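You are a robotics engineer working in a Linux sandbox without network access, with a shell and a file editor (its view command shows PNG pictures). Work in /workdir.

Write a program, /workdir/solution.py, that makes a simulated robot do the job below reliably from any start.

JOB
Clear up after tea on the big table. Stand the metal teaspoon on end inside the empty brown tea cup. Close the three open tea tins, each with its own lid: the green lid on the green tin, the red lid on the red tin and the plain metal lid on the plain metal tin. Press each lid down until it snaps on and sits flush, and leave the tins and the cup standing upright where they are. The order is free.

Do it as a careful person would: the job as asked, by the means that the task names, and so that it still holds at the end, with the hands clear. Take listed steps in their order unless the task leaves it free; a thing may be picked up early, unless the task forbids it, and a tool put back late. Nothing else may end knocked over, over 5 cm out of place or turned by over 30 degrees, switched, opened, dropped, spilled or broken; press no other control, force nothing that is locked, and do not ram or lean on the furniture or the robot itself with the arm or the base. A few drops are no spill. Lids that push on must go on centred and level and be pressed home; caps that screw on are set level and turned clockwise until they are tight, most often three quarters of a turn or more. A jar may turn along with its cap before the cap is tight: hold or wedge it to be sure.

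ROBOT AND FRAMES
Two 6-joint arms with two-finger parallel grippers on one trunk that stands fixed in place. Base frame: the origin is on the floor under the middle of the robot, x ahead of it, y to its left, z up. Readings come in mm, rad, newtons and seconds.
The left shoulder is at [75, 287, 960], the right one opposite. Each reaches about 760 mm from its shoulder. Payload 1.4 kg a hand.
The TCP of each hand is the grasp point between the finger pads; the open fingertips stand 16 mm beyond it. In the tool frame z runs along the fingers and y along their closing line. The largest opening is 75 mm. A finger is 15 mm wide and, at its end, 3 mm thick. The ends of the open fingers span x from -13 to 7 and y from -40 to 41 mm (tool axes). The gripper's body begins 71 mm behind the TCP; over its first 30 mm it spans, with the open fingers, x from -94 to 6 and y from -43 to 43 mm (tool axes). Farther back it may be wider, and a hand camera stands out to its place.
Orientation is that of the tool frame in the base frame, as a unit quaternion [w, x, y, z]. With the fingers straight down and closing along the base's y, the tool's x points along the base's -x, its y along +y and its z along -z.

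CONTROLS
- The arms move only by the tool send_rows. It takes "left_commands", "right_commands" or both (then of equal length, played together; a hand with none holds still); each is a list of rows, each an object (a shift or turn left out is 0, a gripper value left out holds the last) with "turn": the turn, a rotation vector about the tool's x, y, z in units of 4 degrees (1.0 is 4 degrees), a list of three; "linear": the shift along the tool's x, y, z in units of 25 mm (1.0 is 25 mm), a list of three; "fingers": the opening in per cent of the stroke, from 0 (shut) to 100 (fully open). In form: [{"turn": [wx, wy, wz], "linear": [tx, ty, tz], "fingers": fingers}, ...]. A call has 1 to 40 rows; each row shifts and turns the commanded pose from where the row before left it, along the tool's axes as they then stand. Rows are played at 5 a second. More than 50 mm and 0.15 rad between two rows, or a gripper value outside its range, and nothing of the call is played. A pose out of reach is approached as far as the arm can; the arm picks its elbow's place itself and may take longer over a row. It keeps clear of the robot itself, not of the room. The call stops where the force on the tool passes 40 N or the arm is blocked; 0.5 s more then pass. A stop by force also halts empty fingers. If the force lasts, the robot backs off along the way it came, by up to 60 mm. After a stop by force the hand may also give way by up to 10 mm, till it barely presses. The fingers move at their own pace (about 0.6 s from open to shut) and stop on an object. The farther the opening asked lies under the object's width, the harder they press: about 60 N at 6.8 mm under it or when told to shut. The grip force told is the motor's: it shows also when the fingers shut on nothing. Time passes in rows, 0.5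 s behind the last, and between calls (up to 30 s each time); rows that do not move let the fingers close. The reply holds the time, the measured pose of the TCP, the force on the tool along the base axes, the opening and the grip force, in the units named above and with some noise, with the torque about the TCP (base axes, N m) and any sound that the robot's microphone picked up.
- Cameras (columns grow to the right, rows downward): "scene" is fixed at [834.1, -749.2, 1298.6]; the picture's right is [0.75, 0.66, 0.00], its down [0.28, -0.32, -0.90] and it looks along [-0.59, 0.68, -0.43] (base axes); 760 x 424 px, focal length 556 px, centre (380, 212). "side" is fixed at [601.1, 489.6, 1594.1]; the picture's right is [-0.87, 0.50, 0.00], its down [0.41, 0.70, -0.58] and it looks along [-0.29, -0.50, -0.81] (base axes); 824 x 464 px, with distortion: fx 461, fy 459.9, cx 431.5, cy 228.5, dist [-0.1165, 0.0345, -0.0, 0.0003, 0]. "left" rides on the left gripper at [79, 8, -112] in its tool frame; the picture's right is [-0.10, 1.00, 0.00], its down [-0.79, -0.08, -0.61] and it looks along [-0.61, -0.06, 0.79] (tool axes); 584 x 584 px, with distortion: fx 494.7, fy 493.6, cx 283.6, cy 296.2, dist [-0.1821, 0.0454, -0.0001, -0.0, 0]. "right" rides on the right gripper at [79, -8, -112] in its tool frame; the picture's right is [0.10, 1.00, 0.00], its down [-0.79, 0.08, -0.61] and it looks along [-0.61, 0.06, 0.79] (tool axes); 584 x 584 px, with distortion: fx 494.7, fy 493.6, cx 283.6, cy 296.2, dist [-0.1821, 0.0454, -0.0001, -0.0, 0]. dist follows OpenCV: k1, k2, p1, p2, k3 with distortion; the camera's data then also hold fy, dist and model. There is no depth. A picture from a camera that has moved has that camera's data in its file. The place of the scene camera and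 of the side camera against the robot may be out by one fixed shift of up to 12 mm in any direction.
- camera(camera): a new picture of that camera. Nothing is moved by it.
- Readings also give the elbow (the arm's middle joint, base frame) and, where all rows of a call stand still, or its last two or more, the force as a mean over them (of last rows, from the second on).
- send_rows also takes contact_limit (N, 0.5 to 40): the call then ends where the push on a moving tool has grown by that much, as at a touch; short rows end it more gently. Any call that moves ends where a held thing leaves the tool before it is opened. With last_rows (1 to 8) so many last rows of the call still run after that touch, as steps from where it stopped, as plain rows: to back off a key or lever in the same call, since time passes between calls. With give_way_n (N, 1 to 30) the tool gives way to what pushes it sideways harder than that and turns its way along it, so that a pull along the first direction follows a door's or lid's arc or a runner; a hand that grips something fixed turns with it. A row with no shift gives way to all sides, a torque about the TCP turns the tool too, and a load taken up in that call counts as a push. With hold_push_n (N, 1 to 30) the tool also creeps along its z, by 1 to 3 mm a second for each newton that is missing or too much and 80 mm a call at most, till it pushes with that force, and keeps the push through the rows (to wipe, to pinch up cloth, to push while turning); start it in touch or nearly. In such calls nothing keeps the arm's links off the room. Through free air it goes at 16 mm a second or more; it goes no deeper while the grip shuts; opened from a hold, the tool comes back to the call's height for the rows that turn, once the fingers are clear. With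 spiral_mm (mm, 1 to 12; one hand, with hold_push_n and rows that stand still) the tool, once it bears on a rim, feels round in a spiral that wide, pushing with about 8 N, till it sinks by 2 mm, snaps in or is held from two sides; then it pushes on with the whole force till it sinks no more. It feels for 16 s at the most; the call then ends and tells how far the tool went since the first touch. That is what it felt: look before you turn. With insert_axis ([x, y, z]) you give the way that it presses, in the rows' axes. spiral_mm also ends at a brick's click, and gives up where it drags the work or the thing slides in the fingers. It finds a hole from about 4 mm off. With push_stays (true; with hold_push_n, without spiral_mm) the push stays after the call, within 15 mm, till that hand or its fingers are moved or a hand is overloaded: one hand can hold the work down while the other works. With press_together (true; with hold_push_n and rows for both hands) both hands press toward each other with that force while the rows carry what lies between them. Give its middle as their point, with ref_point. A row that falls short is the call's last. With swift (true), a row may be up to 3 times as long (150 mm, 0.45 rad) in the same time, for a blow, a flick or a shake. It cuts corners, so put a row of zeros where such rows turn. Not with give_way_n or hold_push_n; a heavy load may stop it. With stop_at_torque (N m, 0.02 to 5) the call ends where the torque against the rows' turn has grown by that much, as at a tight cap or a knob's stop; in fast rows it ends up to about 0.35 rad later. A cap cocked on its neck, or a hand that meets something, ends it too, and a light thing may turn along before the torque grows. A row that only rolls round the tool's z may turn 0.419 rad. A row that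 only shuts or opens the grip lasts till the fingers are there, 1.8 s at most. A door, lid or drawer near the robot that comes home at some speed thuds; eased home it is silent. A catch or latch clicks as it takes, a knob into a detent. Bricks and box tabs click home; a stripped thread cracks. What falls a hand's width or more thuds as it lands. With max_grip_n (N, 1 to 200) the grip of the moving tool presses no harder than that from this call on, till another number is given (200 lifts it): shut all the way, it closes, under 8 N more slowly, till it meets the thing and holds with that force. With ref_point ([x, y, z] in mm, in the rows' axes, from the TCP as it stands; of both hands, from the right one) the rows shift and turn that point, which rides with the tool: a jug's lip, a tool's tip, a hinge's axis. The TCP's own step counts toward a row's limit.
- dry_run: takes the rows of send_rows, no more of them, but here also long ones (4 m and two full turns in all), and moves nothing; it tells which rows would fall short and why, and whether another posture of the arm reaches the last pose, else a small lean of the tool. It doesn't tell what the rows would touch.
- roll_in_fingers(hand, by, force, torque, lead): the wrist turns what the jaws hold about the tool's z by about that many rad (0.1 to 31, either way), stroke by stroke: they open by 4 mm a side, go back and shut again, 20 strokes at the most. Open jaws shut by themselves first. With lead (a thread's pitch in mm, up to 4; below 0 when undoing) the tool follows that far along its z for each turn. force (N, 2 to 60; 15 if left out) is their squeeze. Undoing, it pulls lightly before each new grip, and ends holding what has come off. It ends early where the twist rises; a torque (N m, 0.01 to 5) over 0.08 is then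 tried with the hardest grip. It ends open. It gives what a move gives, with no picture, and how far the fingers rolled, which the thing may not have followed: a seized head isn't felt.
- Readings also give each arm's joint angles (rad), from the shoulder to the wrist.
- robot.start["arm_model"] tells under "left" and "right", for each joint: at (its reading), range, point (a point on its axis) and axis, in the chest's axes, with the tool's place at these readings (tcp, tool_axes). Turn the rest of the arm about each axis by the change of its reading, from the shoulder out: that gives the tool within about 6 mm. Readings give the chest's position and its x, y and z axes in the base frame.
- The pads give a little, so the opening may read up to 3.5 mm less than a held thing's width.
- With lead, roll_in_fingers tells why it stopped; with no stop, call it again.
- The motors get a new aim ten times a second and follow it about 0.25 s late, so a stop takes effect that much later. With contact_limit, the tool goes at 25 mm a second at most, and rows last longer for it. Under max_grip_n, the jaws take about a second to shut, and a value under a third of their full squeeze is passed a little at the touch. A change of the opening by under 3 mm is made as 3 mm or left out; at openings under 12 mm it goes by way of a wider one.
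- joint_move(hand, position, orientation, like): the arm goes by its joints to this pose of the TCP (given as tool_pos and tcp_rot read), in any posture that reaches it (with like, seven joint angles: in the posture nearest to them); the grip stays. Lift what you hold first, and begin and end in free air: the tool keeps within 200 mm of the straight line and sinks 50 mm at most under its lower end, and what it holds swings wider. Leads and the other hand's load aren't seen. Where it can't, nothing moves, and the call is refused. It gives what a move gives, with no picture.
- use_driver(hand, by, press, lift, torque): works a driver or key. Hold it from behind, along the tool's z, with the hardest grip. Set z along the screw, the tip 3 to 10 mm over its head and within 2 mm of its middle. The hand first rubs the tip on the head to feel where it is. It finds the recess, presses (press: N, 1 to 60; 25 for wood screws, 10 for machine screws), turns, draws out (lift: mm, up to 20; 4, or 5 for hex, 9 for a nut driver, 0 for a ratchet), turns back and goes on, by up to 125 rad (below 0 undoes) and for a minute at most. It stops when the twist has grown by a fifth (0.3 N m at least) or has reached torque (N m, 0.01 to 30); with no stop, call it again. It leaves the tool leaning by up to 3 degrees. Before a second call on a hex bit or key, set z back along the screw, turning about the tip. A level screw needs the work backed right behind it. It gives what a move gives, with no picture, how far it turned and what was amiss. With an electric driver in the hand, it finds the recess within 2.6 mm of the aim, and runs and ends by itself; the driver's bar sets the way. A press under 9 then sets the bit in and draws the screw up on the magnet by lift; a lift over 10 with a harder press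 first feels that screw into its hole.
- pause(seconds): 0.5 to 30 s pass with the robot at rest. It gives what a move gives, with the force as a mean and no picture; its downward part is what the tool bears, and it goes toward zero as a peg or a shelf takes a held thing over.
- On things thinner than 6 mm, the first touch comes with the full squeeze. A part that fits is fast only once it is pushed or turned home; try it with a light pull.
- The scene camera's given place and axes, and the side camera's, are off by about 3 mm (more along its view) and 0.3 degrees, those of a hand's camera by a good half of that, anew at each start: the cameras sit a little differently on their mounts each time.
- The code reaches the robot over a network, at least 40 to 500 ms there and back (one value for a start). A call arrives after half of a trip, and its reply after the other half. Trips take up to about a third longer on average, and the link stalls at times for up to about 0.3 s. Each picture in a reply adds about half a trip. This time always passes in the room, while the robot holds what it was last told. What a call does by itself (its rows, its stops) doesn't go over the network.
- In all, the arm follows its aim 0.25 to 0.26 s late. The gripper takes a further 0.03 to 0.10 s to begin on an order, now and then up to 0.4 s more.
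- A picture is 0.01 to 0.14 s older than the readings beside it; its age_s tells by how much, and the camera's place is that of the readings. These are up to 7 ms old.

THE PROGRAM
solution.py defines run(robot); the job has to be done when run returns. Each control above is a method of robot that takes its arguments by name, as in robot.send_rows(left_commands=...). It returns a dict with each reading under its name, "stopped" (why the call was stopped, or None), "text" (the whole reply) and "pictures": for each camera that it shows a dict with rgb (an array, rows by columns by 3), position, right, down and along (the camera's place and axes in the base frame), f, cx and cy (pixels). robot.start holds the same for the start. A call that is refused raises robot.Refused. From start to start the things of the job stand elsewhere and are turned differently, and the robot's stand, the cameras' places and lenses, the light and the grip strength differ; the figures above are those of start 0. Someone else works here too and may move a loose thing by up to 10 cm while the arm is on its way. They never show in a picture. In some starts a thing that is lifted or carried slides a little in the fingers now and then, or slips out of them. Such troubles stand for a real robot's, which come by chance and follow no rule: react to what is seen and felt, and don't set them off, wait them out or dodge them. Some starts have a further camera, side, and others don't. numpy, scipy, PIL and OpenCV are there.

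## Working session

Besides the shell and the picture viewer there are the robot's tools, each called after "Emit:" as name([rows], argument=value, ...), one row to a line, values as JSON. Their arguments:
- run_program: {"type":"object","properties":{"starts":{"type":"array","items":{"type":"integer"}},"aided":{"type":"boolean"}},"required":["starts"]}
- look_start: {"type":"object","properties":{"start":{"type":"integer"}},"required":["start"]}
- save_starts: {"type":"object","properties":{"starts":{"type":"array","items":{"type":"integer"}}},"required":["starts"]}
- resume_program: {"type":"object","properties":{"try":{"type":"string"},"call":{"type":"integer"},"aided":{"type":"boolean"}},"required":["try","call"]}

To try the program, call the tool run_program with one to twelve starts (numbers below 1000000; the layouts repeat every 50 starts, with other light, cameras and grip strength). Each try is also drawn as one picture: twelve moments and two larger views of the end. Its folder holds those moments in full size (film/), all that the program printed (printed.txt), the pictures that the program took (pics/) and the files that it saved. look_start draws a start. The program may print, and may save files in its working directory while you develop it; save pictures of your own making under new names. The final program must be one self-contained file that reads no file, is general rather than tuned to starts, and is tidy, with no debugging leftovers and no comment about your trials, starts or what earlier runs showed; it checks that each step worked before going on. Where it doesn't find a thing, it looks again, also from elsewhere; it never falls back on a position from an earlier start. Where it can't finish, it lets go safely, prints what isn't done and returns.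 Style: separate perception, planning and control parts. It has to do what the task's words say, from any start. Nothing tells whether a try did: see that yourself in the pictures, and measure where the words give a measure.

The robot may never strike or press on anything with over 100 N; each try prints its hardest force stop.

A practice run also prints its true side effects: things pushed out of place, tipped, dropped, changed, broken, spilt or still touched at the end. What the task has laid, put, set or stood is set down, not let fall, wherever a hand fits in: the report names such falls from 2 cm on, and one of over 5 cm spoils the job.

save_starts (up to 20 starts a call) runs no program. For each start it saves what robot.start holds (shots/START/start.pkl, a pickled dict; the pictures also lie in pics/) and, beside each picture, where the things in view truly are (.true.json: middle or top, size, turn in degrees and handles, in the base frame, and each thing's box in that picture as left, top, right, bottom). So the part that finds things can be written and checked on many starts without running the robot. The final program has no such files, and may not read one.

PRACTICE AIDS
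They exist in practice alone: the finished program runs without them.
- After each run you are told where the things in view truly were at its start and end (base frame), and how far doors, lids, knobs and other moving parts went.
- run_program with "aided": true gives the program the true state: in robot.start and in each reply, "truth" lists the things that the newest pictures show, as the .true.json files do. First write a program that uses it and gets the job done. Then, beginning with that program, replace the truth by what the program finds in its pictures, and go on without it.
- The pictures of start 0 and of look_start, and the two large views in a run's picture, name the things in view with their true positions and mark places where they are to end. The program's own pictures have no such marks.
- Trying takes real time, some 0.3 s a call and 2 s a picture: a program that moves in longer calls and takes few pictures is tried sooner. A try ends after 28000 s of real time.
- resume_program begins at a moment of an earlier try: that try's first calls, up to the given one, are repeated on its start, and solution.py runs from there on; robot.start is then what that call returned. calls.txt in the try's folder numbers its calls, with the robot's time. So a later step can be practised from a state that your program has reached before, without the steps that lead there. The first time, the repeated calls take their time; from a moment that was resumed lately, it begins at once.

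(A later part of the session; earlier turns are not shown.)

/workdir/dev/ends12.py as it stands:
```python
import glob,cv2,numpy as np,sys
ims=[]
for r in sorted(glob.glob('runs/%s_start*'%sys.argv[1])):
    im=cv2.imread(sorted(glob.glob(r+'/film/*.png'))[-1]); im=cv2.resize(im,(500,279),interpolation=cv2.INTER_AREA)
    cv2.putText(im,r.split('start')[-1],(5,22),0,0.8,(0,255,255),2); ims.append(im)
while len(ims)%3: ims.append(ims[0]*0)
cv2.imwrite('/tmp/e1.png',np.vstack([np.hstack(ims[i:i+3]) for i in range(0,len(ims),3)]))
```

Emit:
run_program(starts=[819,823,826,828,831,832,833,836,837,838,839,842])

```text
start 819: the program ran to its end; ended at 359 s after 193 calls; force stops 0; side effects: none; picture: runs/056_start819/film.png
truly, at the start (base frame, mm): tea caddy middle [580.0, -225.0, 794.0], turned 17.0 degrees; tea caddy middle [545.0, 13.0, 794.0], turned 107.0 degrees; tea tin middle [582.0, -101.0, 805.0], turned -135.0 degrees; teaspoon middle [432.0, -34.0, 747.0], turned 91.0 degrees; brown tea cup middle [531.0, 259.0, 779.0], turned 153.0 degrees; tea caddy lid middle [450.0, 90.0, 754.0], turned 90.0 degrees; tea caddy lid middle [450.0, -290.0, 754.0], turned 90.0 degrees; tea tin lid middle [440.0, -170.0, 754.0], turned 90.0 degrees
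truly, at the end (base frame, mm): tea caddy middle [576.0, -226.0, 794.0], turned 19.0 degrees; tea caddy middle [540.0, 17.0, 794.0], turned 102.0 degrees; tea tin middle [580.0, -101.0, 805.0], turned -135.0 degrees; teaspoon middle [545.0, 281.0, 811.0], turned -130.0 degrees; brown tea cup middle [531.0, 259.0, 779.0], turned 153.0 degrees; tea caddy lid middle [576.0, -226.0, 839.0], turned 95.0 degrees; kitchen timer middle [500.0, 785.0, 915.0], turned -180.0 degrees; kitchen timer start key middle [466.0, 809.0, 930.0], slid to -0.0 (shut 0.0, open 3.0); kitchen timer seconds key middle [500.0, 809.0, 930.0], slid to -0.0 (shut 0.0, open 3.0)
truly, parts that move: coffee mill crank turns from 0 (shut) to 360 (open) degrees: -0 at the start, -0 to -0 on the way, -0 at the end; coffee mill drawer slides from 0 (shut) to 70 (open) mm: -0 at the start, -0 to -0 on the way, -0 at the end; pickle press screw turns from 0 (shut) to 2160 (open) degrees: 0 at the start, 0 to 0 on the way, 0 at the end; pickle press spindle slides from 0 (shut) to 121 (open) mm: 0 at the start, 0 to 0 on the way, 0 at the end; pickle press plate slides from 0 (shut) to 25 (open) mm: -0 at the start, -0 to -0 on the way, -0 at the end; kitchen timer start key slides from 0 (shut) to 3 (open) mm: -0 at the start, -0 to -0 on the way, -0 at the end; kitchen timer seconds key slides from 0 (shut) to 3 (open) mm: -0 at the start, -0 to -0 on the way, -0 at the end; takoyaki griddle switch turns from 0 (shut) to 20 (open) degrees: 0 at the start, 0 to 0 on the way, 0 at the end
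spoon: the hand did not get down to the spoon
all done

start 823: the program ran to its end; ended at 353 s after 165 calls; force stops 0; side effects: none; picture: runs/056_start823/film.png
truly, at the start (base frame, mm): tea caddy middle [526.0, -220.0, 794.0], turned 25.0 degrees; tea caddy middle [530.0, -13.0, 794.0], turned 88.0 degrees; tea tin middle [526.0, -104.0, 805.0], turned -88.0 degrees; teaspoon middle [398.0, -44.0, 747.0], turned 113.0 degrees; brown tea cup middle [501.0, 86.0, 779.0], turned -138.0 degrees; tea caddy lid middle [400.0, 90.0, 754.0], turned 90.0 degrees; tea tin lid middle [390.0, -170.0, 754.0], turned 90.0 degrees; tea caddy lid middle [400.0, -290.0, 754.0], turned 90.0 degrees
truly, at the end (base frame, mm): tea caddy middle [524.0, -219.0, 794.0], turned 24.0 degrees; tea caddy middle [527.0, -10.0, 794.0], turned 87.0 degrees; tea tin middle [525.0, -104.0, 805.0], turned -88.0 degrees; teaspoon middle [516.0, 106.0, 810.0], turned -137.0 degrees; brown tea cup middle [501.0, 86.0, 779.0], turned -138.0 degrees; tea caddy lid middle [524.0, -219.0, 839.0], turned 97.0 degrees; takoyaki griddle switch middle [611.0, -390.0, 770.0], turned to -0.0 degrees (shut 0.0, open 20.0)
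truly, parts that move: takoyaki griddle switch turns from 0 (shut) to 20 (open) degrees: -0 at the start, -0 to -0 on the way, -0 at the end; coffee mill crank turns from 0 (shut) to 360 (open) degrees: -0 at the start, -0 to -0 on the way, -0 at the end; coffee mill drawer slides from 0 (shut) to 70 (open) mm: -0 at the start, -0 to -0 on the way, -0 at the end; pickle press screw turns from 0 (shut) to 2160 (open) degrees: 0 at the start, 0 to 0 on the way, 0 at the end; pickle press spindle slides from 0 (shut) to 121 (open) mm: 0 at the start, 0 to 0 on the way, 0 at the end; pickle press plate slides from 0 (shut) to 25 (open) mm: -0 at the start, -0 to -0 on the way, -0 at the end
all done

start 826: the program ran to its end; ended at 288 s after 152 calls; force stops 0; side effects: none; picture: runs/056_start826/film.png
truly, at the start (base frame, mm): tea caddy middle [533.0, -329.0, 794.0], turned -150.0 degrees; tea caddy middle [529.0, 30.0, 794.0], turned 15.0 degrees; tea tin middle [531.0, -122.0, 805.0], turned 100.0 degrees; teaspoon middle [395.0, 2.0, 747.0], turned 21.0 degrees; brown tea cup middle [570.0, 282.0, 779.0], turned -156.0 degrees; tea caddy lid middle [400.0, 90.0, 754.0], turned 90.0 degrees; tea tin lid middle [390.0, -170.0, 754.0], turned 90.0 degrees; tea caddy lid middle [400.0, -290.0, 754.0], turned 90.0 degrees
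truly, at the end (base frame, mm): tea caddy middle [529.0, -328.0, 794.0], turned -152.0 degrees; tea caddy middle [525.0, 33.0, 794.0], turned 12.0 degrees; tea tin middle [529.0, -123.0, 805.0], turned 101.0 degrees; teaspoon middle [577.0, 258.0, 810.0], turned 103.0 degrees; brown tea cup middle [570.0, 282.0, 779.0], turned -156.0 degrees; tea caddy lid middle [529.0, -328.0, 839.0], turned 85.0 degrees; kitchen timer middle [450.0, 785.0, 915.0], turned -180.0 degrees; kitchen timer start key middle [416.0, 809.0, 930.0], slid to -0.0 (shut 0.0, open 3.0); kitchen timer seconds key middle [450.0, 809.0, 930.0], slid to -0.0 (shut 0.0, open 3.0); takoyaki griddle switch middle [611.0, -390.0, 770.0], turned to -0.0 degrees (shut 0.0, open 20.0); pickle press screw middle [680.0, 521.0, 980.0], turned to 0.0 degrees (shut 0.0, open 2160.0); kitchen timer minute key middle [484.0, 809.0, 930.0], slid to -0.0 (shut 0.0, open 3.0); pickle press spindle middle [680.0, 530.0, 947.0], slid to 0.0 (shut 0.0, open 121.0); tea tin lid middle [529.0, -123.0, 861.0], turned 91.0 degrees; pickle press plate middle [680.0, 530.0, 875.0], slid to -0.0 (shut 0.0, open 25.0)
truly, parts that move: takoyaki griddle switch turns from 0 (shut) to 20 (open) degrees: -0 at the start, -0 to -0 on the way, -0 at the end; coffee mill crank turns from 0 (shut) to 360 (open) degrees: -0 at the start, -0 to -0 on the way, -0 at the end; coffee mill drawer slides from 0 (shut) to 70 (open) mm: -0 at the start, -0 to -0 on the way, -0 at the end; pickle press screw turns from 0 (shut) to 2160 (open) degrees: 0 at the start, 0 to 0 on the way, 0 at the end; pickle press spindle slides from 0 (shut) to 121 (open) mm: 0 at the start, 0 to 0 on the way, 0 at the end; pickle press plate slides from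 0 (shut) to 25 (open) mm: -0 at the start, -0 to -0 on the way, -0 at the end; kitchen timer start key slides from 0 (shut) to 3 (open) mm: -0 at the start, -0 to -0 on the way, -0 at the end; kitchen timer seconds key slides from 0 (shut) to 3 (open) mm: -0 at the start, -0 to -0 on the way, -0 at the end
all done

start 828: the program ran to its end; ended at 329 s after 169 calls; force stops 0; side effects: none; picture: runs/056_start828/film.png
truly, at the start (base frame, mm): tea caddy middle [499.0, -245.0, 794.0], turned -71.0 degrees; tea caddy middle [537.0, 50.0, 794.0], turned 57.0 degrees; tea tin middle [504.0, -121.0, 805.0], turned -115.0 degrees; teaspoon middle [379.0, -33.0, 747.0], turned -176.0 degrees; brown tea cup middle [418.0, 215.0, 779.0], turned -29.0 degrees; tea caddy lid middle [400.0, 90.0, 754.0], turned 90.0 degrees; tea caddy lid middle [400.0, -290.0, 754.0], turned 90.0 degrees; tea tin lid middle [390.0, -170.0, 754.0], turned 90.0 degrees; takoyaki griddle switch middle [611.0, -390.0, 770.0], turned to -0.0 degrees (shut 0.0, open 20.0)
truly, at the end (base frame, mm): tea caddy middle [496.0, -245.0, 794.0], turned -66.0 degrees; tea caddy middle [533.0, 52.0, 794.0], turned 55.0 degrees; tea tin middle [501.0, -123.0, 805.0], turned -118.0 degrees; teaspoon middle [427.0, 238.0, 809.0], turned -101.0 degrees; brown tea cup middle [418.0, 215.0, 779.0], turned -29.0 degrees; tea caddy lid middle [496.0, -245.0, 839.0], turned 74.0 degrees; kitchen timer middle [450.0, 785.0, 915.0], turned -180.0 degrees; kitchen timer start key middle [416.0, 809.0, 930.0], slid to -0.0 (shut 0.0, open 3.0); kitchen timer seconds key middle [450.0, 809.0, 930.0], slid to -0.0 (shut 0.0, open 3.0); tea tin lid middle [501.0, -123.0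, 861.0], turned 69.0 degrees; pickle press screw middle [680.0, 521.0, 980.0], turned to 0.0 degrees (shut 0.0, open 2160.0); takoyaki griddle switch middle [611.0, -390.0, 770.0], turned to -0.0 degrees (shut 0.0, open 20.0); kitchen timer minute key middle [484.0, 809.0, 930.0], slid to -0.0 (shut 0.0, open 3.0); pickle press spindle middle [680.0, 530.0, 947.0], slid to 0.0 (shut 0.0, open 121.0); pickle press plate middle [680.0, 530.0, 875.0], slid to -0.0 (shut 0.0, open 25.0)
truly, parts that move: takoyaki griddle switch turns from 0 (shut) to 20 (open) degrees: -0 at the start, -0 to -0 on the way, -0 at the end; coffee mill crank turns from 0 (shut) to 360 (open) degrees: -0 at the start, -0 to -0 on the way, -0 at the end; coffee mill drawer slides from 0 (shut) to 70 (open) mm: -0 at the start, -0 to -0 on the way, -0 at the end; pickle press screw turns from 0 (shut) to 2160 (open) degrees: 0 at the start, 0 to 0 on the way, 0 at the end; pickle press spindle slides from 0 (shut) to 121 (open) mm: 0 at the start, 0 to 0 on the way, 0 at the end; pickle press plate slides from 0 (shut) to 25 (open) mm: -0 at the start, -0 to -0 on the way, -0 at the end; kitchen timer start key slides from 0 (shut) to 3 (open) mm: -0 at the start, -0 to -0 on the way, -0 at the end; kitchen timer seconds key slides from 0 (shut) to 3 (open) mm: -0 at the start, -0 to -0 on the way, -0 at the end
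all done

start 831: the program ran to its end; ended at 353 s after 176 calls; force stops 0; side effects: none; picture: runs/056_start831/film.png
truly, at the start (base frame, mm): tea caddy middle [452.0, -223.0, 794.0], turned -100.0 degrees; tea caddy middle [490.0, 130.0, 794.0], turned 20.0 degrees; tea tin middle [503.0, -9.0, 805.0], turned 36.0 degrees; teaspoon middle [336.0, 45.0, 747.0], turned -136.0 degrees; brown tea cup middle [420.0, 303.0, 779.0], turned 52.0 degrees; tea caddy lid middle [350.0, 190.0, 754.0], turned 90.0 degrees; tea tin lid middle [340.0, -70.0, 754.0], turned 90.0 degrees; tea caddy lid middle [350.0, -190.0, 754.0], turned 90.0 degrees; coffee mill crank middle [640.0, 303.0, 907.0], turned to -0.0 degrees (shut 0.0, open 360.0); portable gas stove cartridge lever middle [556.0, -633.0, 785.0], slid to 0.0 (shut 0.0, open 30.0); sesame mortar middle [630.0, 140.0, 772.0], turned 90.0 degrees; green tea cup middle [600.0, -10.0, 779.0], turned 90.0 degrees; takoyaki griddle switch middle [561.0, -290.0, 770.0], turned to -0.0 degrees (shut 0.0, open 20.0); pestle middle [630.0, 246.0, 753.0], turned 91.0 degrees; portable stove knob middle [557.0, -710.0, 783.0], turned to 0.0 degrees (shut 0.0, open 150.0)
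truly, at the end (base frame, mm): tea caddy middle [450.0, -223.0, 794.0], turned -98.0 degrees; tea caddy middle [481.0, 136.0, 794.0], turned 2.0 degrees; tea tin middle [503.0, -9.0, 805.0], turned 37.0 degrees; teaspoon middle [430.0, 288.0, 804.0], turned 116.0 degrees; brown tea cup middle [420.0, 303.0, 779.0], turned 52.0 degrees; tea caddy lid middle [450.0, -223.0, 839.0], turned 142.0 degrees; pickle press screw middle [630.0, 621.0, 980.0], turned to 0.0 degrees (shut 0.0, open 2160.0); tea caddy lid middle [481.0, 136.0, 839.0], turned 103.0 degrees; portable gas stove cartridge lever middle [556.0, -633.0, 785.0], slid to 0.0 (shut 0.0, open 30.0); pickle press spindle middle [630.0, 630.0, 947.0], slid to 0.0 (shut 0.0, open 121.0); takoyaki griddle switch middle [561.0, -290.0, 770.0], turned to -0.0 degrees (shut 0.0, open 20.0); coffee mill crank middle [640.0, 303.0, 907.0], turned to -0.0 degrees (shut 0.0, open 360.0); pickle press plate middle [630.0, 630.0, 875.0], slid to -0.0 (shut 0.0, open 25.0); coffee mill middle [640.0, 360.0, 808.0], turned -90.0 degrees; coffee mill drawer middle [630.0, 360.0, 765.0], slid to -0.0 (shut 0.0, open 70.0)
truly, parts that move: coffee mill crank turns from 0 (shut) to 360 (open) degrees: -0 at the start, -0 to -0 on the way, -0 at the end; portable gas stove cartridge lever slides from 0 (shut) to 30 (open) mm: 0 at the start, 0 to 0 on the way, 0 at the end; takoyaki griddle switch turns from 0 (shut) to 20 (open) degrees: -0 at the start, -0 to -0 on the way, -0 at the end; portable stove knob turns from 0 (shut) to 150 (open) degrees: 0 at the start, 0 to 0 on the way, 0 at the end; coffee mill drawer slides from 0 (shut) to 70 (open) mm: -0 at the start, -0 to -0 on the way, -0 at the end; pickle press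 screw turns from 0 (shut) to 2160 (open) degrees: 0 at the start, 0 to 0 on the way, 0 at the end; pickle press spindle slides from 0 (shut) to 121 (open) mm: 0 at the start, 0 to 0 on the way, 0 at the end; pickle press plate slides from 0 (shut) to 25 (open) mm: -0 at the start, -0 to -0 on the way, -0 at the end
all done

start 832: the program ran to its end; ended at 314 s after 160 calls; force stops 0; side effects: none; picture: runs/056_start832/film.png
truly, at the start (base frame, mm): tea caddy middle [523.0, -296.0, 794.0], turned 111.0 degrees; tea caddy middle [528.0, 120.0, 794.0], turned 26.0 degrees; tea tin middle [517.0, -68.0, 805.0], turned 36.0 degrees; teaspoon middle [387.0, 56.0, 747.0], turned 14.0 degrees; brown tea cup middle [469.0, 322.0, 779.0], turned 143.0 degrees; tea caddy lid middle [400.0, 140.0, 754.0], turned 90.0 degrees; tea tin lid middle [390.0, -120.0, 754.0], turned 90.0 degrees; tea caddy lid middle [400.0, -240.0, 754.0], turned 90.0 degrees
truly, at the end (base frame, mm): tea caddy middle [518.0, -294.0, 794.0], turned 110.0 degrees; tea caddy middle [525.0, 121.0, 794.0], turned 30.0 degrees; tea tin middle [516.0, -70.0, 805.0], turned 35.0 degrees; teaspoon middle [480.0, 300.0, 809.0], turned 118.0 degrees; brown tea cup middle [469.0, 322.0, 779.0], turned 143.0 degrees; tea caddy lid middle [518.0, -294.0, 839.0], turned 86.0 degrees; takoyaki griddle switch middle [611.0, -340.0, 770.0], turned to -0.0 degrees (shut 0.0, open 20.0); tea caddy lid middle [525.0, 121.0, 839.0], turned 105.0 degrees
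truly, parts that move: coffee mill crank turns from 0 (shut) to 360 (open) degrees: -0 at the start, -0 to -0 on the way, -0 at the end; coffee mill drawer slides from 0 (shut) to 70 (open) mm: -0 at the start, -0 to -0 on the way, -0 at the end; pickle press screw turns from 0 (shut) to 2160 (open) degrees: 0 at the start, 0 to 0 on the way, 0 at the end; pickle press plate slides from 0 (shut) to 25 (open) mm: -0 at the start, -0 to -0 on the way, -0 at the end; takoyaki griddle switch turns from 0 (shut) to 20 (open) degrees: -0 at the start, -0 to -0 on the way, -0 at the end; portable gas stove gas pointer turns from 0 (shut) to 60 (open) degrees: -0 at the start, -0 to -0 on the way, -0 at the end; portable gas stove cartridge lever slides from 0 (shut) to 30 (open) mm: 0 at the start, 0 to 0 on the way, 0 at the end; pickle press spindle slides from 0 (shut) to 121 (open) mm: 0 at the start, 0 to 0 on the way, 0 at the end
all done

start 833: the program ran to its end; ended at 456 s after 222 calls; force stops 0; side effects: none; picture: runs/056_start833/film.png
truly, at the start (base frame, mm): tea caddy middle [565.0, -302.0, 794.0], turned 134.0 degrees; tea caddy middle [585.0, 38.0, 794.0], turned 36.0 degrees; tea tin middle [570.0, -115.0, 805.0], turned -124.0 degrees; teaspoon middle [426.0, -59.0, 747.0], turned -164.0 degrees; brown tea cup middle [564.0, 292.0, 779.0], turned -177.0 degrees; tea caddy lid middle [450.0, 90.0, 754.0], turned 90.0 degrees; tea tin lid middle [440.0, -170.0, 754.0], turned 90.0 degrees; tea caddy lid middle [450.0, -290.0, 754.0], turned 90.0 degrees
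truly, at the end (base frame, mm): tea caddy middle [563.0, -300.0, 794.0], turned 128.0 degrees; tea caddy middle [588.0, 39.0, 794.0], turned 32.0 degrees; tea tin middle [568.0, -114.0, 805.0], turned -124.0 degrees; teaspoon middle [571.0, 317.0, 810.0], turned -102.0 degrees; brown tea cup middle [564.0, 292.0, 779.0], turned -178.0 degrees; tea caddy lid middle [563.0, -300.0, 839.0], turned 87.0 degrees; kitchen timer start key middle [466.0, 809.0, 930.0], slid to -0.0 (shut 0.0, open 3.0); kitchen timer middle [500.0, 785.0, 915.0], turned -180.0 degrees; kitchen timer seconds key middle [500.0, 809.0, 930.0], slid to -0.0 (shut 0.0, open 3.0)
truly, parts that move: coffee mill crank turns from 0 (shut) to 360 (open) degrees: -0 at the start, -0 to -0 on the way, -0 at the end; coffee mill drawer slides from 0 (shut) to 70 (open) mm: -0 at the start, -0 to -0 on the way, -0 at the end; pickle press screw turns from 0 (shut) to 2160 (open) degrees: 0 at the start, 0 to 0 on the way, 0 at the end; pickle press spindle slides from 0 (shut) to 121 (open) mm: 0 at the start, 0 to 0 on the way, 0 at the end; pickle press plate slides from 0 (shut) to 25 (open) mm: -0 at the start, -0 to -0 on the way, -0 at the end; kitchen timer start key slides from 0 (shut) to 3 (open) mm: -0 at the start, -0 to -0 on the way, -0 at the end; kitchen timer seconds key slides from 0 (shut) to 3 (open) mm: -0 at the start, -0 to -0 on the way, -0 at the end; takoyaki griddle switch turns from 0 (shut) to 20 (open) degrees: -0 at the start, -0 to -0 on the way, -0 at the end
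spoon: stopped in row 6 (left hand): the held thing left the tool; the commanded pose is now the measured one
all done

start 836: the program ran to its end; ended at 320 s after 178 calls; force stops 0; side effects: none; picture: runs/056_start836/film.png
truly, at the start (base frame, mm): tea caddy middle [518.0, -279.0, 794.0], turned 31.0 degrees; tea caddy middle [529.0, 66.0, 794.0], turned -111.0 degrees; tea tin middle [529.0, -161.0, 805.0], turned -7.0 degrees; teaspoon middle [373.0, -11.0, 747.0], turned 148.0 degrees; brown tea cup middle [399.0, 287.0, 779.0], turned -73.0 degrees; tea caddy lid middle [400.0, 140.0, 754.0], turned 90.0 degrees; tea tin lid middle [390.0, -120.0, 754.0], turned 90.0 degrees; tea caddy lid middle [400.0, -240.0, 754.0], turned 90.0 degrees
truly, at the end (base frame, mm): tea caddy middle [516.0, -279.0, 794.0], turned 32.0 degrees; tea caddy middle [525.0, 69.0, 794.0], turned -117.0 degrees; tea tin middle [526.0, -162.0, 805.0], turned -7.0 degrees; teaspoon middle [407.0, 314.0, 812.0], turned -105.0 degrees; brown tea cup middle [399.0, 287.0, 779.0], turned -73.0 degrees; tea caddy lid middle [516.0, -279.0, 839.0], turned 80.0 degrees; tea tin lid middle [526.0, -162.0, 861.0], turned 75.0 degrees; takoyaki griddle switch middle [611.0, -340.0, 770.0], turned to -0.0 degrees (shut 0.0, open 20.0); pickle press screw middle [680.0, 571.0, 980.0], turned to 0.0 degrees (shut 0.0, open 2160.0); kitchen timer middle [450.0, 835.0, 915.0], turned -180.0 degrees; pickle press spindle middle [680.0, 580.0, 947.0], slid to 0.0 (shut 0.0, open 121.0); kitchen timer start key middle [416.0, 859.0, 930.0], slid to -0.0 (shut 0.0, open 3.0)
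truly, parts that move: takoyaki griddle switch turns from 0 (shut) to 20 (open) degrees: -0 at the start, -0 to -0 on the way, -0 at the end; coffee mill crank turns from 0 (shut) to 360 (open) degrees: -0 at the start, -0 to -0 on the way, -0 at the end; coffee mill drawer slides from 0 (shut) to 70 (open) mm: -0 at the start, -0 to -0 on the way, -0 at the end; pickle press screw turns from 0 (shut) to 2160 (open) degrees: 0 at the start, 0 to 0 on the way, 0 at the end; pickle press spindle slides from 0 (shut) to 121 (open) mm: 0 at the start, 0 to 0 on the way, 0 at the end; pickle press plate slides from 0 (shut) to 25 (open) mm: -0 at the start, -0 to -0 on the way, -0 at the end; kitchen timer start key slides from 0 (shut) to 3 (open) mm: -0 at the start, -0 to -0 on the way, -0 at the end; portable gas stove cartridge lever slides from 0 (shut) to 30 (open) mm: 0 at the start, 0 to 0 on the way, 0 at the end
all done

start 837: the program ran to its end; ended at 278 s after 159 calls; force stops 0; side effects: none; picture: runs/056_start837/film.png
truly, at the start (base frame, mm): tea caddy middle [454.0, -309.0, 794.0], turned 63.0 degrees; tea caddy middle [473.0, 73.0, 794.0], turned 60.0 degrees; tea tin middle [488.0, -79.0, 805.0], turned -121.0 degrees; teaspoon middle [314.0, -46.0, 747.0], turned 50.0 degrees; brown tea cup middle [408.0, 268.0, 779.0], turned 29.0 degrees; tea caddy lid middle [350.0, 90.0, 754.0], turned 90.0 degrees; tea tin lid middle [340.0, -170.0, 754.0], turned 90.0 degrees; tea caddy lid middle [350.0, -290.0, 754.0], turned 90.0 degrees; coffee mill crank middle [640.0, 202.0, 907.0], turned to -0.0 degrees (shut 0.0, open 360.0); takoyaki griddle switch middle [561.0, -390.0, 770.0], turned to -0.0 degrees (shut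 0.0, open 20.0); sesame mortar middle [630.0, 40.0, 772.0], turned 90.0 degrees; green tea cup middle [600.0, -110.0, 779.0], turned 90.0 degrees; pestle middle [630.0, 146.0, 753.0], turned 91.0 degrees
truly, at the end (base frame, mm): tea caddy middle [451.0, -308.0, 794.0], turned 60.0 degrees; tea caddy middle [469.0, 72.0, 794.0], turned 63.0 degrees; tea tin middle [487.0, -80.0, 805.0], turned -120.0 degrees; teaspoon middle [418.0, 293.0, 811.0], turned -125.0 degrees; brown tea cup middle [408.0, 268.0, 779.0], turned 29.0 degrees; tea caddy lid middle [451.0, -308.0, 839.0], turned 126.0 degrees; pickle press screw middle [630.0, 521.0, 980.0], turned to 0.0 degrees (shut 0.0, open 2160.0); kitchen timer middle [400.0, 785.0, 915.0], turned -180.0 degrees; pickle press spindle middle [630.0, 530.0, 947.0], slid to 0.0 (shut 0.0, open 121.0); takoyaki griddle switch middle [561.0, -390.0, 770.0], turned to -0.0 degrees (shut 0.0, open 20.0); kitchen timer start key middle [366.0, 809.0, 930.0], slid to -0.0 (shut 0.0, open 3.0); pickle press plate middle [630.0, 530.0, 875.0], slid to -0.0 (shut 0.0, open 25.0); kitchen timer seconds key middle [400.0, 809.0, 930.0], slid to -0.0 (shut 0.0, open 3.0); kitchen timer minute key middle [434.0, 809.0, 930.0], slid to -0.0 (shut 0.0, open 3.0); pickle press middle [630.0, 530.0, 848.0], turned -90.0 degrees
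truly, parts that move: coffee mill crank turns from 0 (shut) to 360 (open) degrees: -0 at the start, -0 to -0 on the way, -0 at the end; takoyaki griddle switch turns from 0 (shut) to 20 (open) degrees: -0 at the start, -0 to -0 on the way, -0 at the end; coffee mill drawer slides from 0 (shut) to 70 (open) mm: -0 at the start, -0 to -0 on the way, -0 at the end; pickle press screw turns from 0 (shut) to 2160 (open) degrees: 0 at the start, 0 to 0 on the way, 0 at the end; pickle press spindle slides from 0 (shut) to 121 (open) mm: 0 at the start, 0 to 0 on the way, 0 at the end; pickle press plate slides from 0 (shut) to 25 (open) mm: -0 at the start, -0 to -0 on the way, -0 at the end; kitchen timer start key slides from 0 (shut) to 3 (open) mm: -0 at the start, -0 to -0 on the way, -0 at the end; kitchen timer seconds key slides from 0 (shut) to 3 (open) mm: -0 at the start, -0 to -0 on the way, -0 at the end
all done

start 838: the program ran to its end; ended at 337 s after 175 calls; force stops 0; side effects: none; picture: runs/056_start838/film.png
truly, at the start (base frame, mm): tea caddy middle [481.0, -253.0, 794.0], turned 106.0 degrees; tea caddy middle [472.0, 89.0, 794.0], turned 98.0 degrees; tea tin middle [493.0, -39.0, 805.0], turned 168.0 degrees; teaspoon middle [334.0, 37.0, 747.0], turned 170.0 degrees; brown tea cup middle [420.0, 333.0, 779.0], turned 151.0 degrees; tea caddy lid middle [350.0, 140.0, 754.0], turned 90.0 degrees; tea tin lid middle [340.0, -120.0, 754.0], turned 90.0 degrees; tea caddy lid middle [350.0, -240.0, 754.0], turned 90.0 degrees; takoyaki griddle switch middle [561.0, -340.0, 770.0], turned to -0.0 degrees (shut 0.0, open 20.0); coffee mill crank middle [640.0, 253.0, 907.0], turned to -0.0 degrees (shut 0.0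, open 360.0); portable gas stove cartridge lever middle [556.0, -683.0, 785.0], slid to 0.0 (shut 0.0, open 30.0); green tea cup middle [600.0, -60.0, 779.0], turned 90.0 degrees; sesame mortar middle [630.0, 90.0, 772.0], turned 90.0 degrees
truly, at the end (base frame, mm): tea caddy middle [477.0, -254.0, 794.0], turned 107.0 degrees; tea caddy middle [466.0, 92.0, 794.0], turned 94.0 degrees; tea tin middle [491.0, -40.0, 805.0], turned 168.0 degrees; teaspoon middle [433.0, 312.0, 810.0], turned 123.0 degrees; brown tea cup middle [420.0, 333.0, 779.0], turned 151.0 degrees; tea caddy lid middle [477.0, -254.0, 839.0], turned 63.0 degrees; pickle press screw middle [630.0, 571.0, 980.0], turned to 0.0 degrees (shut 0.0, open 2160.0); takoyaki griddle switch middle [561.0, -340.0, 770.0], turned to -0.0 degrees (shut 0.0, open 20.0); pickle press spindle middle [630.0, 580.0, 947.0], slid to 0.0 (shut 0.0, open 121.0); pickle press plate middle [630.0, 580.0, 875.0], slid to -0.0 (shut 0.0, open 25.0); kitchen timer middle [400.0, 835.0, 915.0], turned -180.0 degrees; portable gas stove gas pointer middle [568.0, -636.0, 765.0], turned to -0.0 degrees (shut 0.0, open 60.0); kitchen timer start key middle [366.0, 859.0, 930.0], slid to -0.0 (shut 0.0, open 3.0); portable gas stove cartridge lever middle [556.0, -683.0, 785.0], slid to 0.0 (shut 0.0, open 30.0); coffee mill crank middle [640.0, 253.0, 907.0], turned to -0.0 degrees (shut 0.0, open 360.0); tea caddy lid middle [466.0, 92.0, 839.0], turned 107.0 degrees
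truly, parts that move: takoyaki griddle switch turns from 0 (shut) to 20 (open) degrees: -0 at the start, -0 to -0 on the way, -0 at the end; coffee mill crank turns from 0 (shut) to 360 (open) degrees: -0 at the start, -0 to -0 on the way, -0 at the end; portable gas stove cartridge lever slides from 0 (shut) to 30 (open) mm: 0 at the start, 0 to 0 on the way, 0 at the end; coffee mill drawer slides from 0 (shut) to 70 (open) mm: -0 at the start, -0 to -0 on the way, -0 at the end; pickle press screw turns from 0 (shut) to 2160 (open) degrees: 0 at the start, 0 to 0 on the way, 0 at the end; pickle press spindle slides from 0 (shut) to 121 (open) mm: 0 at the start, 0 to 0 on the way, 0 at the end; pickle press plate slides from 0 (shut) to 25 (open) mm: -0 at the start, -0 to -0 on the way, -0 at the end; kitchen timer start key slides from 0 (shut) to 3 (open) mm: -0 at the start, -0 to -0 on the way, -0 at the end
spoon: the spoon is not where it was
all done

start 839: the program ran to its end; ended at 359 s after 189 calls; force stops 0; side effects: none; picture: runs/056_start839/film.png
truly, at the start (base frame, mm): tea caddy middle [498.0, -259.0, 794.0], turned -45.0 degrees; tea caddy middle [491.0, 50.0, 794.0], turned 97.0 degrees; tea tin middle [511.0, -145.0, 805.0], turned 3.0 degrees; teaspoon middle [413.0, -121.0, 747.0], turned 87.0 degrees; brown tea cup middle [511.0, 237.0, 779.0], turned 167.0 degrees; tea caddy lid middle [350.0, 90.0, 754.0], turned 90.0 degrees; tea caddy lid middle [350.0, -290.0, 754.0], turned 90.0 degrees; tea tin lid middle [340.0, -170.0, 754.0], turned 90.0 degrees; coffee mill crank middle [640.0, 203.0, 907.0], turned to -0.0 degrees (shut 0.0, open 360.0); takoyaki griddle switch middle [561.0, -390.0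, 770.0], turned to -0.0 degrees (shut 0.0, open 20.0); sesame mortar middle [630.0, 40.0, 772.0], turned 90.0 degrees; green tea cup middle [600.0, -110.0, 779.0], turned 90.0 degrees
truly, at the end (base frame, mm): tea caddy middle [496.0, -258.0, 794.0], turned -45.0 degrees; tea caddy middle [488.0, 51.0, 794.0], turned 102.0 degrees; tea tin middle [509.0, -145.0, 805.0], turned 3.0 degrees; teaspoon middle [510.0, 218.0, 804.0], turned 109.0 degrees; brown tea cup middle [510.0, 238.0, 779.0], turned 167.0 degrees; tea caddy lid middle [496.0, -258.0, 839.0], turned 61.0 degrees; kitchen timer middle [400.0, 785.0, 915.0], turned -180.0 degrees; takoyaki griddle switch middle [561.0, -390.0, 770.0], turned to -0.0 degrees (shut 0.0, open 20.0); pickle press screw middle [630.0, 521.0, 980.0], turned to 0.0 degrees (shut 0.0, open 2160.0); pickle press spindle middle [630.0, 530.0, 947.0], slid to 0.0 (shut 0.0, open 121.0); kitchen timer start key middle [366.0, 809.0, 930.0], slid to -0.0 (shut 0.0, open 3.0); kitchen timer seconds key middle [400.0, 809.0, 930.0], slid to -0.0 (shut 0.0, open 3.0); pickle press plate middle [630.0, 530.0, 875.0], slid to -0.0 (shut 0.0, open 25.0); kitchen timer minute key middle [434.0, 809.0, 930.0], slid to -0.0 (shut 0.0, open 3.0); tea tin lid middle [509.0, -145.0, 861.0], turned 74.0 degrees; pickle press middle [630.0, 530.0, 848.0], turned -90.0 degrees
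truly, parts that move: coffee mill crank turns from 0 (shut) to 360 (open) degrees: -0 at the start, -0 to -0 on the way, -0 at the end; takoyaki griddle switch turns from 0 (shut) to 20 (open) degrees: -0 at the start, -0 to -0 on the way, -0 at the end; pickle press screw turns from 0 (shut) to 2160 (open) degrees: 0 at the start, 0 to 0 on the way, 0 at the end; pickle press spindle slides from 0 (shut) to 121 (open) mm: 0 at the start, 0 to 0 on the way, 0 at the end; pickle press plate slides from 0 (shut) to 25 (open) mm: -0 at the start, -0 to -0 on the way, -0 at the end; coffee mill drawer slides from 0 (shut) to 70 (open) mm: -0 at the start, -0 to -0 on the way, -0 at the end; kitchen timer start key slides from 0 (shut) to 3 (open) mm: -0 at the start, -0 to -0 on the way, -0 at the end; kitchen timer seconds key slides from 0 (shut) to 3 (open) mm: -0 at the start, -0 to -0 on the way, -0 at the end
spoon: the spoon is not where it was
all done

start 842: the program ran to its end; ended at 365 s after 189 calls; force stops 0; side effects: none; picture: runs/056_start842/film.png
truly, at the start (base frame, mm): tea caddy middle [483.0, -134.0, 794.0], turned -66.0 degrees; tea caddy middle [450.0, 157.0, 794.0], turned 85.0 degrees; tea tin middle [450.0, 19.0, 805.0], turned 152.0 degrees; teaspoon middle [309.0, 58.0, 747.0], turned 105.0 degrees; brown tea cup middle [487.0, 309.0, 779.0], turned -83.0 degrees; tea caddy lid middle [350.0, 190.0, 754.0], turned 90.0 degrees; tea caddy lid middle [350.0, -190.0, 754.0], turned 90.0 degrees; tea tin lid middle [340.0, -70.0, 754.0], turned 90.0 degrees; coffee mill crank middle [640.0, 303.0, 907.0], turned to -0.0 degrees (shut 0.0, open 360.0); takoyaki griddle switch middle [561.0, -290.0, 770.0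], turned to -0.0 degrees (shut 0.0, open 20.0); sesame mortar middle [630.0, 140.0, 772.0], turned 90.0 degrees; pestle middle [630.0, 246.0, 753.0], turned 91.0 degrees; portable stove knob middle [557.0, -710.0, 783.0], turned to 0.0 degrees (shut 0.0, open 150.0); green tea cup middle [600.0, -10.0, 779.0], turned 90.0 degrees
truly, at the end (base frame, mm): tea caddy middle [480.0, -134.0, 794.0], turned -67.0 degrees; tea caddy middle [443.0, 159.0, 794.0], turned 85.0 degrees; tea tin middle [448.0, 18.0, 805.0], turned 152.0 degrees; teaspoon middle [502.0, 289.0, 810.0], turned 120.0 degrees; brown tea cup middle [487.0, 309.0, 779.0], turned -83.0 degrees; tea caddy lid middle [443.0, 159.0, 839.0], turned 96.0 degrees; pickle press screw middle [630.0, 621.0, 980.0], turned to 0.0 degrees (shut 0.0, open 2160.0); takoyaki griddle switch middle [561.0, -290.0, 770.0], turned to -0.0 degrees (shut 0.0, open 20.0); pickle press spindle middle [630.0, 630.0, 947.0], slid to 0.0 (shut 0.0, open 121.0); tea caddy lid middle [480.0, -134.0, 839.0], turned 69.0 degrees; coffee mill crank middle [640.0, 303.0, 907.0], turned to -0.0 degrees (shut 0.0, open 360.0); pickle press plate middle [630.0, 630.0, 875.0], slid to -0.0 (shut 0.0, open 25.0); coffee mill middle [640.0, 360.0, 808.0], turned -90.0 degrees; coffee mill drawer middle [630.0, 360.0, 765.0], slid to -0.0 (shut 0.0, open 70.0); portable stove knob middle [557.0, -710.0, 783.0], turned to 0.0 degrees (shut 0.0, open 150.0)
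truly, parts that move: coffee mill crank turns from 0 (shut) to 360 (open) degrees: -0 at the start, -0 to -0 on the way, -0 at the end; takoyaki griddle switch turns from 0 (shut) to 20 (open) degrees: -0 at the start, -0 to -0 on the way, -0 at the end; portable stove knob turns from 0 (shut) to 150 (open) degrees: 0 at the start, 0 to 0 on the way, 0 at the end; coffee mill drawer slides from 0 (shut) to 70 (open) mm: -0 at the start, -0 to -0 on the way, -0 at the end; pickle press screw turns from 0 (shut) to 2160 (open) degrees: 0 at the start, 0 to 0 on the way, 0 at the end; pickle press spindle slides from 0 (shut) to 121 (open) mm: 0 at the start, 0 to 0 on the way, 0 at the end; pickle press plate slides from 0 (shut) to 25 (open) mm: -0 at the start, -0 to -0 on the way, -0 at the end; portable gas stove gas pointer turns from 0 (shut) to 60 (open) degrees: -0 at the start, -0 to -0 on the way, -0 at the end
spoon: the spoon is not where it was
all done
```

```bash
cd /workdir && cmp solution.py dev/final_v32.py && echo same && python dev/ends12.py 056 && ls -la /tmp/e1.png && wc -l solution.py
```

```text
same
-rw-r--r-- 1 agent agent 2066418 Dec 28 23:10 /tmp/e1.png
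1863 solution.py
```

View /tmp/e1.png

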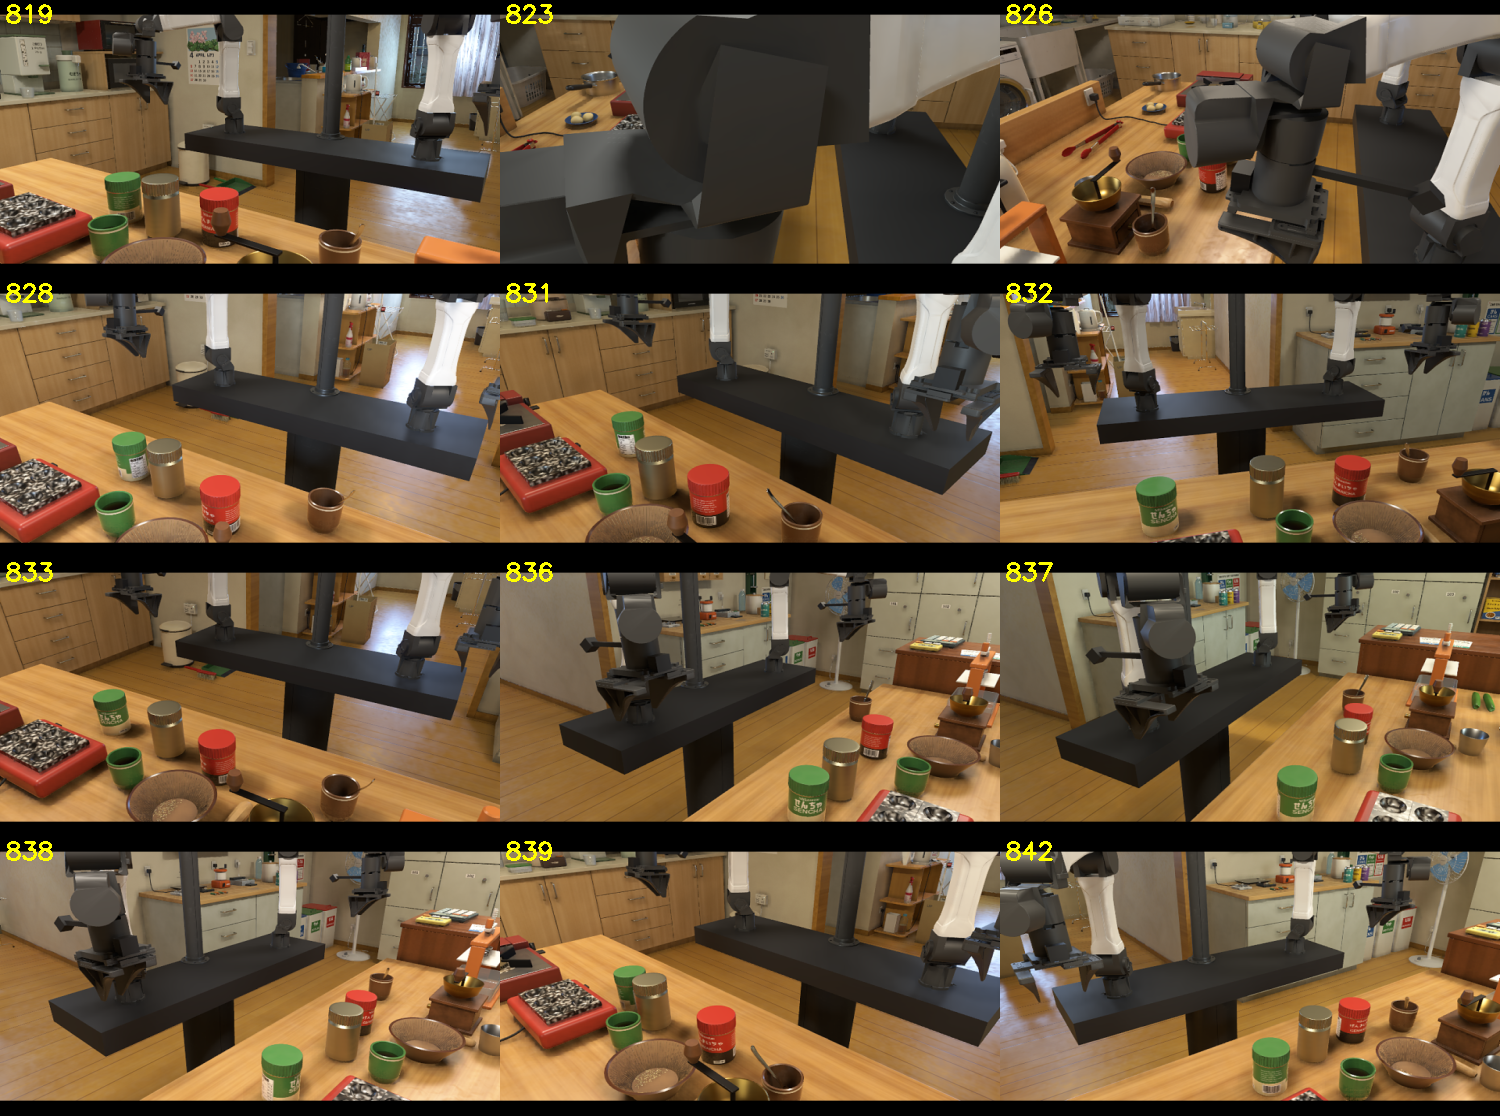

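```bash
cd /workdir && cat dev/ends12.py; ls -d */ | head -30; ls -d runs/056* 2>/dev/null | head -20; find . -maxdepth 3 -type d -name '*056*' | head -20
```

```text
import glob,cv2,numpy as np,sys
ims=[]
for r in sorted(glob.glob('runs/%s_start*'%sys.argv[1])):
    im=cv2.imread(sorted(glob.glob(r+'/film/*.png'))[-1]); im=cv2.resize(im,(500,279),interpolation=cv2.INTER_AREA)
    cv2.putText(im,r.split('start')[-1],(5,22),0,0.8,(0,255,255),2); ims.append(im)
while len(ims)%3: ims.append(ims[0]*0)
cv2.imwrite('/tmp/e1.png',np.vstack([np.hstack(ims[i:i+3]) for i in range(0,len(ims),3)]))
dev/
pics/
runs/
shots/
start0/
runs/056_start819
runs/056_start823
runs/056_start826
runs/056_start828
runs/056_start831
runs/056_start832
runs/056_start833
runs/056_start836
runs/056_start837
runs/056_start838
runs/056_start839
runs/056_start842
./runs/056_start823
./runs/056_start842
./runs/056_start826
./runs/056_start838
./runs/056_start837
./runs/056_start832
./runs/056_start836
./runs/056_start819
./runs/056_start828
./runs/056_start839
./runs/056_start831
./runs/056_start833
```

```bash
cd /workdir && for s in 823 826; do echo == $s; ls runs/056_start$s; ls runs/056_start$s/film; ls runs/056_start$s/pics | grep png | tail -14; cat runs/056_start$s/printed.txt | tail -20; done; cat dev/sheet.py
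```

```text
== 823
calls.txt
film
film.png
pics
printed.txt
solution.py
00_0s.png
01_22s.png
02_50s.png
03_80s.png
04_97s.png
05_121s.png
06_143s.png
07_171s.png
08_205s.png
09_262s.png
10_311s.png
11_353s.png
112_left.png
115_left.png
122_left.png
127_left.png
130_left.png
146_left.png
150_right.png
154_right.png
176_left.png
178_left.png
179_scene.png
182_left.png
191_scene.png
196_left.png
all done
== 826
calls.txt
film
film.png
pics
printed.txt
solution.py
00_0s.png
01_22s.png
02_48s.png
03_67s.png
04_87s.png
05_108s.png
06_138s.png
07_163s.png
08_196s.png
09_234s.png
10_269s.png
11_288s.png
095_right.png
115_right.png
119_left.png
122_left.png
126_left.png
131_left.png
133_left.png
153_left.png
155_left.png
158_left.png
159_scene.png
162_left.png
174_scene.png
181_left.png
all done
import sys, cv2, numpy as np
out, cols, size = sys.argv[1], int(sys.argv[2]), int(sys.argv[3])
ims=[]
for p in sys.argv[4:]:
    im=cv2.imread(p); h,w=im.shape[:2]; s=size/max(h,w)
    im=cv2.resize(im,(int(w*s),int(h*s)),interpolation=cv2.INTER_AREA)
    c=np.zeros((size,size,3),np.uint8); c[:im.shape[0],:im.shape[1]]=im
    cv2.putText(c,p.split('/')[-1],(4,16),0,0.5,(255,255,0),1); ims.append(c)
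while len(ims)%cols: ims.append(np.zeros_like(ims[0]))
cv2.imwrite(out,np.vstack([np.hstack(ims[i:i+cols]) for i in range(0,len(ims),cols)]))
```

```bash
cd /workdir && python dev/sheet.py /tmp/s1.png 3 500 runs/056_start823/pics/191_scene.png runs/056_start823/pics/179_scene.png runs/056_start823/pics/196_left.png runs/056_start826/pics/174_scene.png runs/056_start826/pics/159_scene.png runs/056_start826/pics/181_left.png
```

```text
(no output)
```

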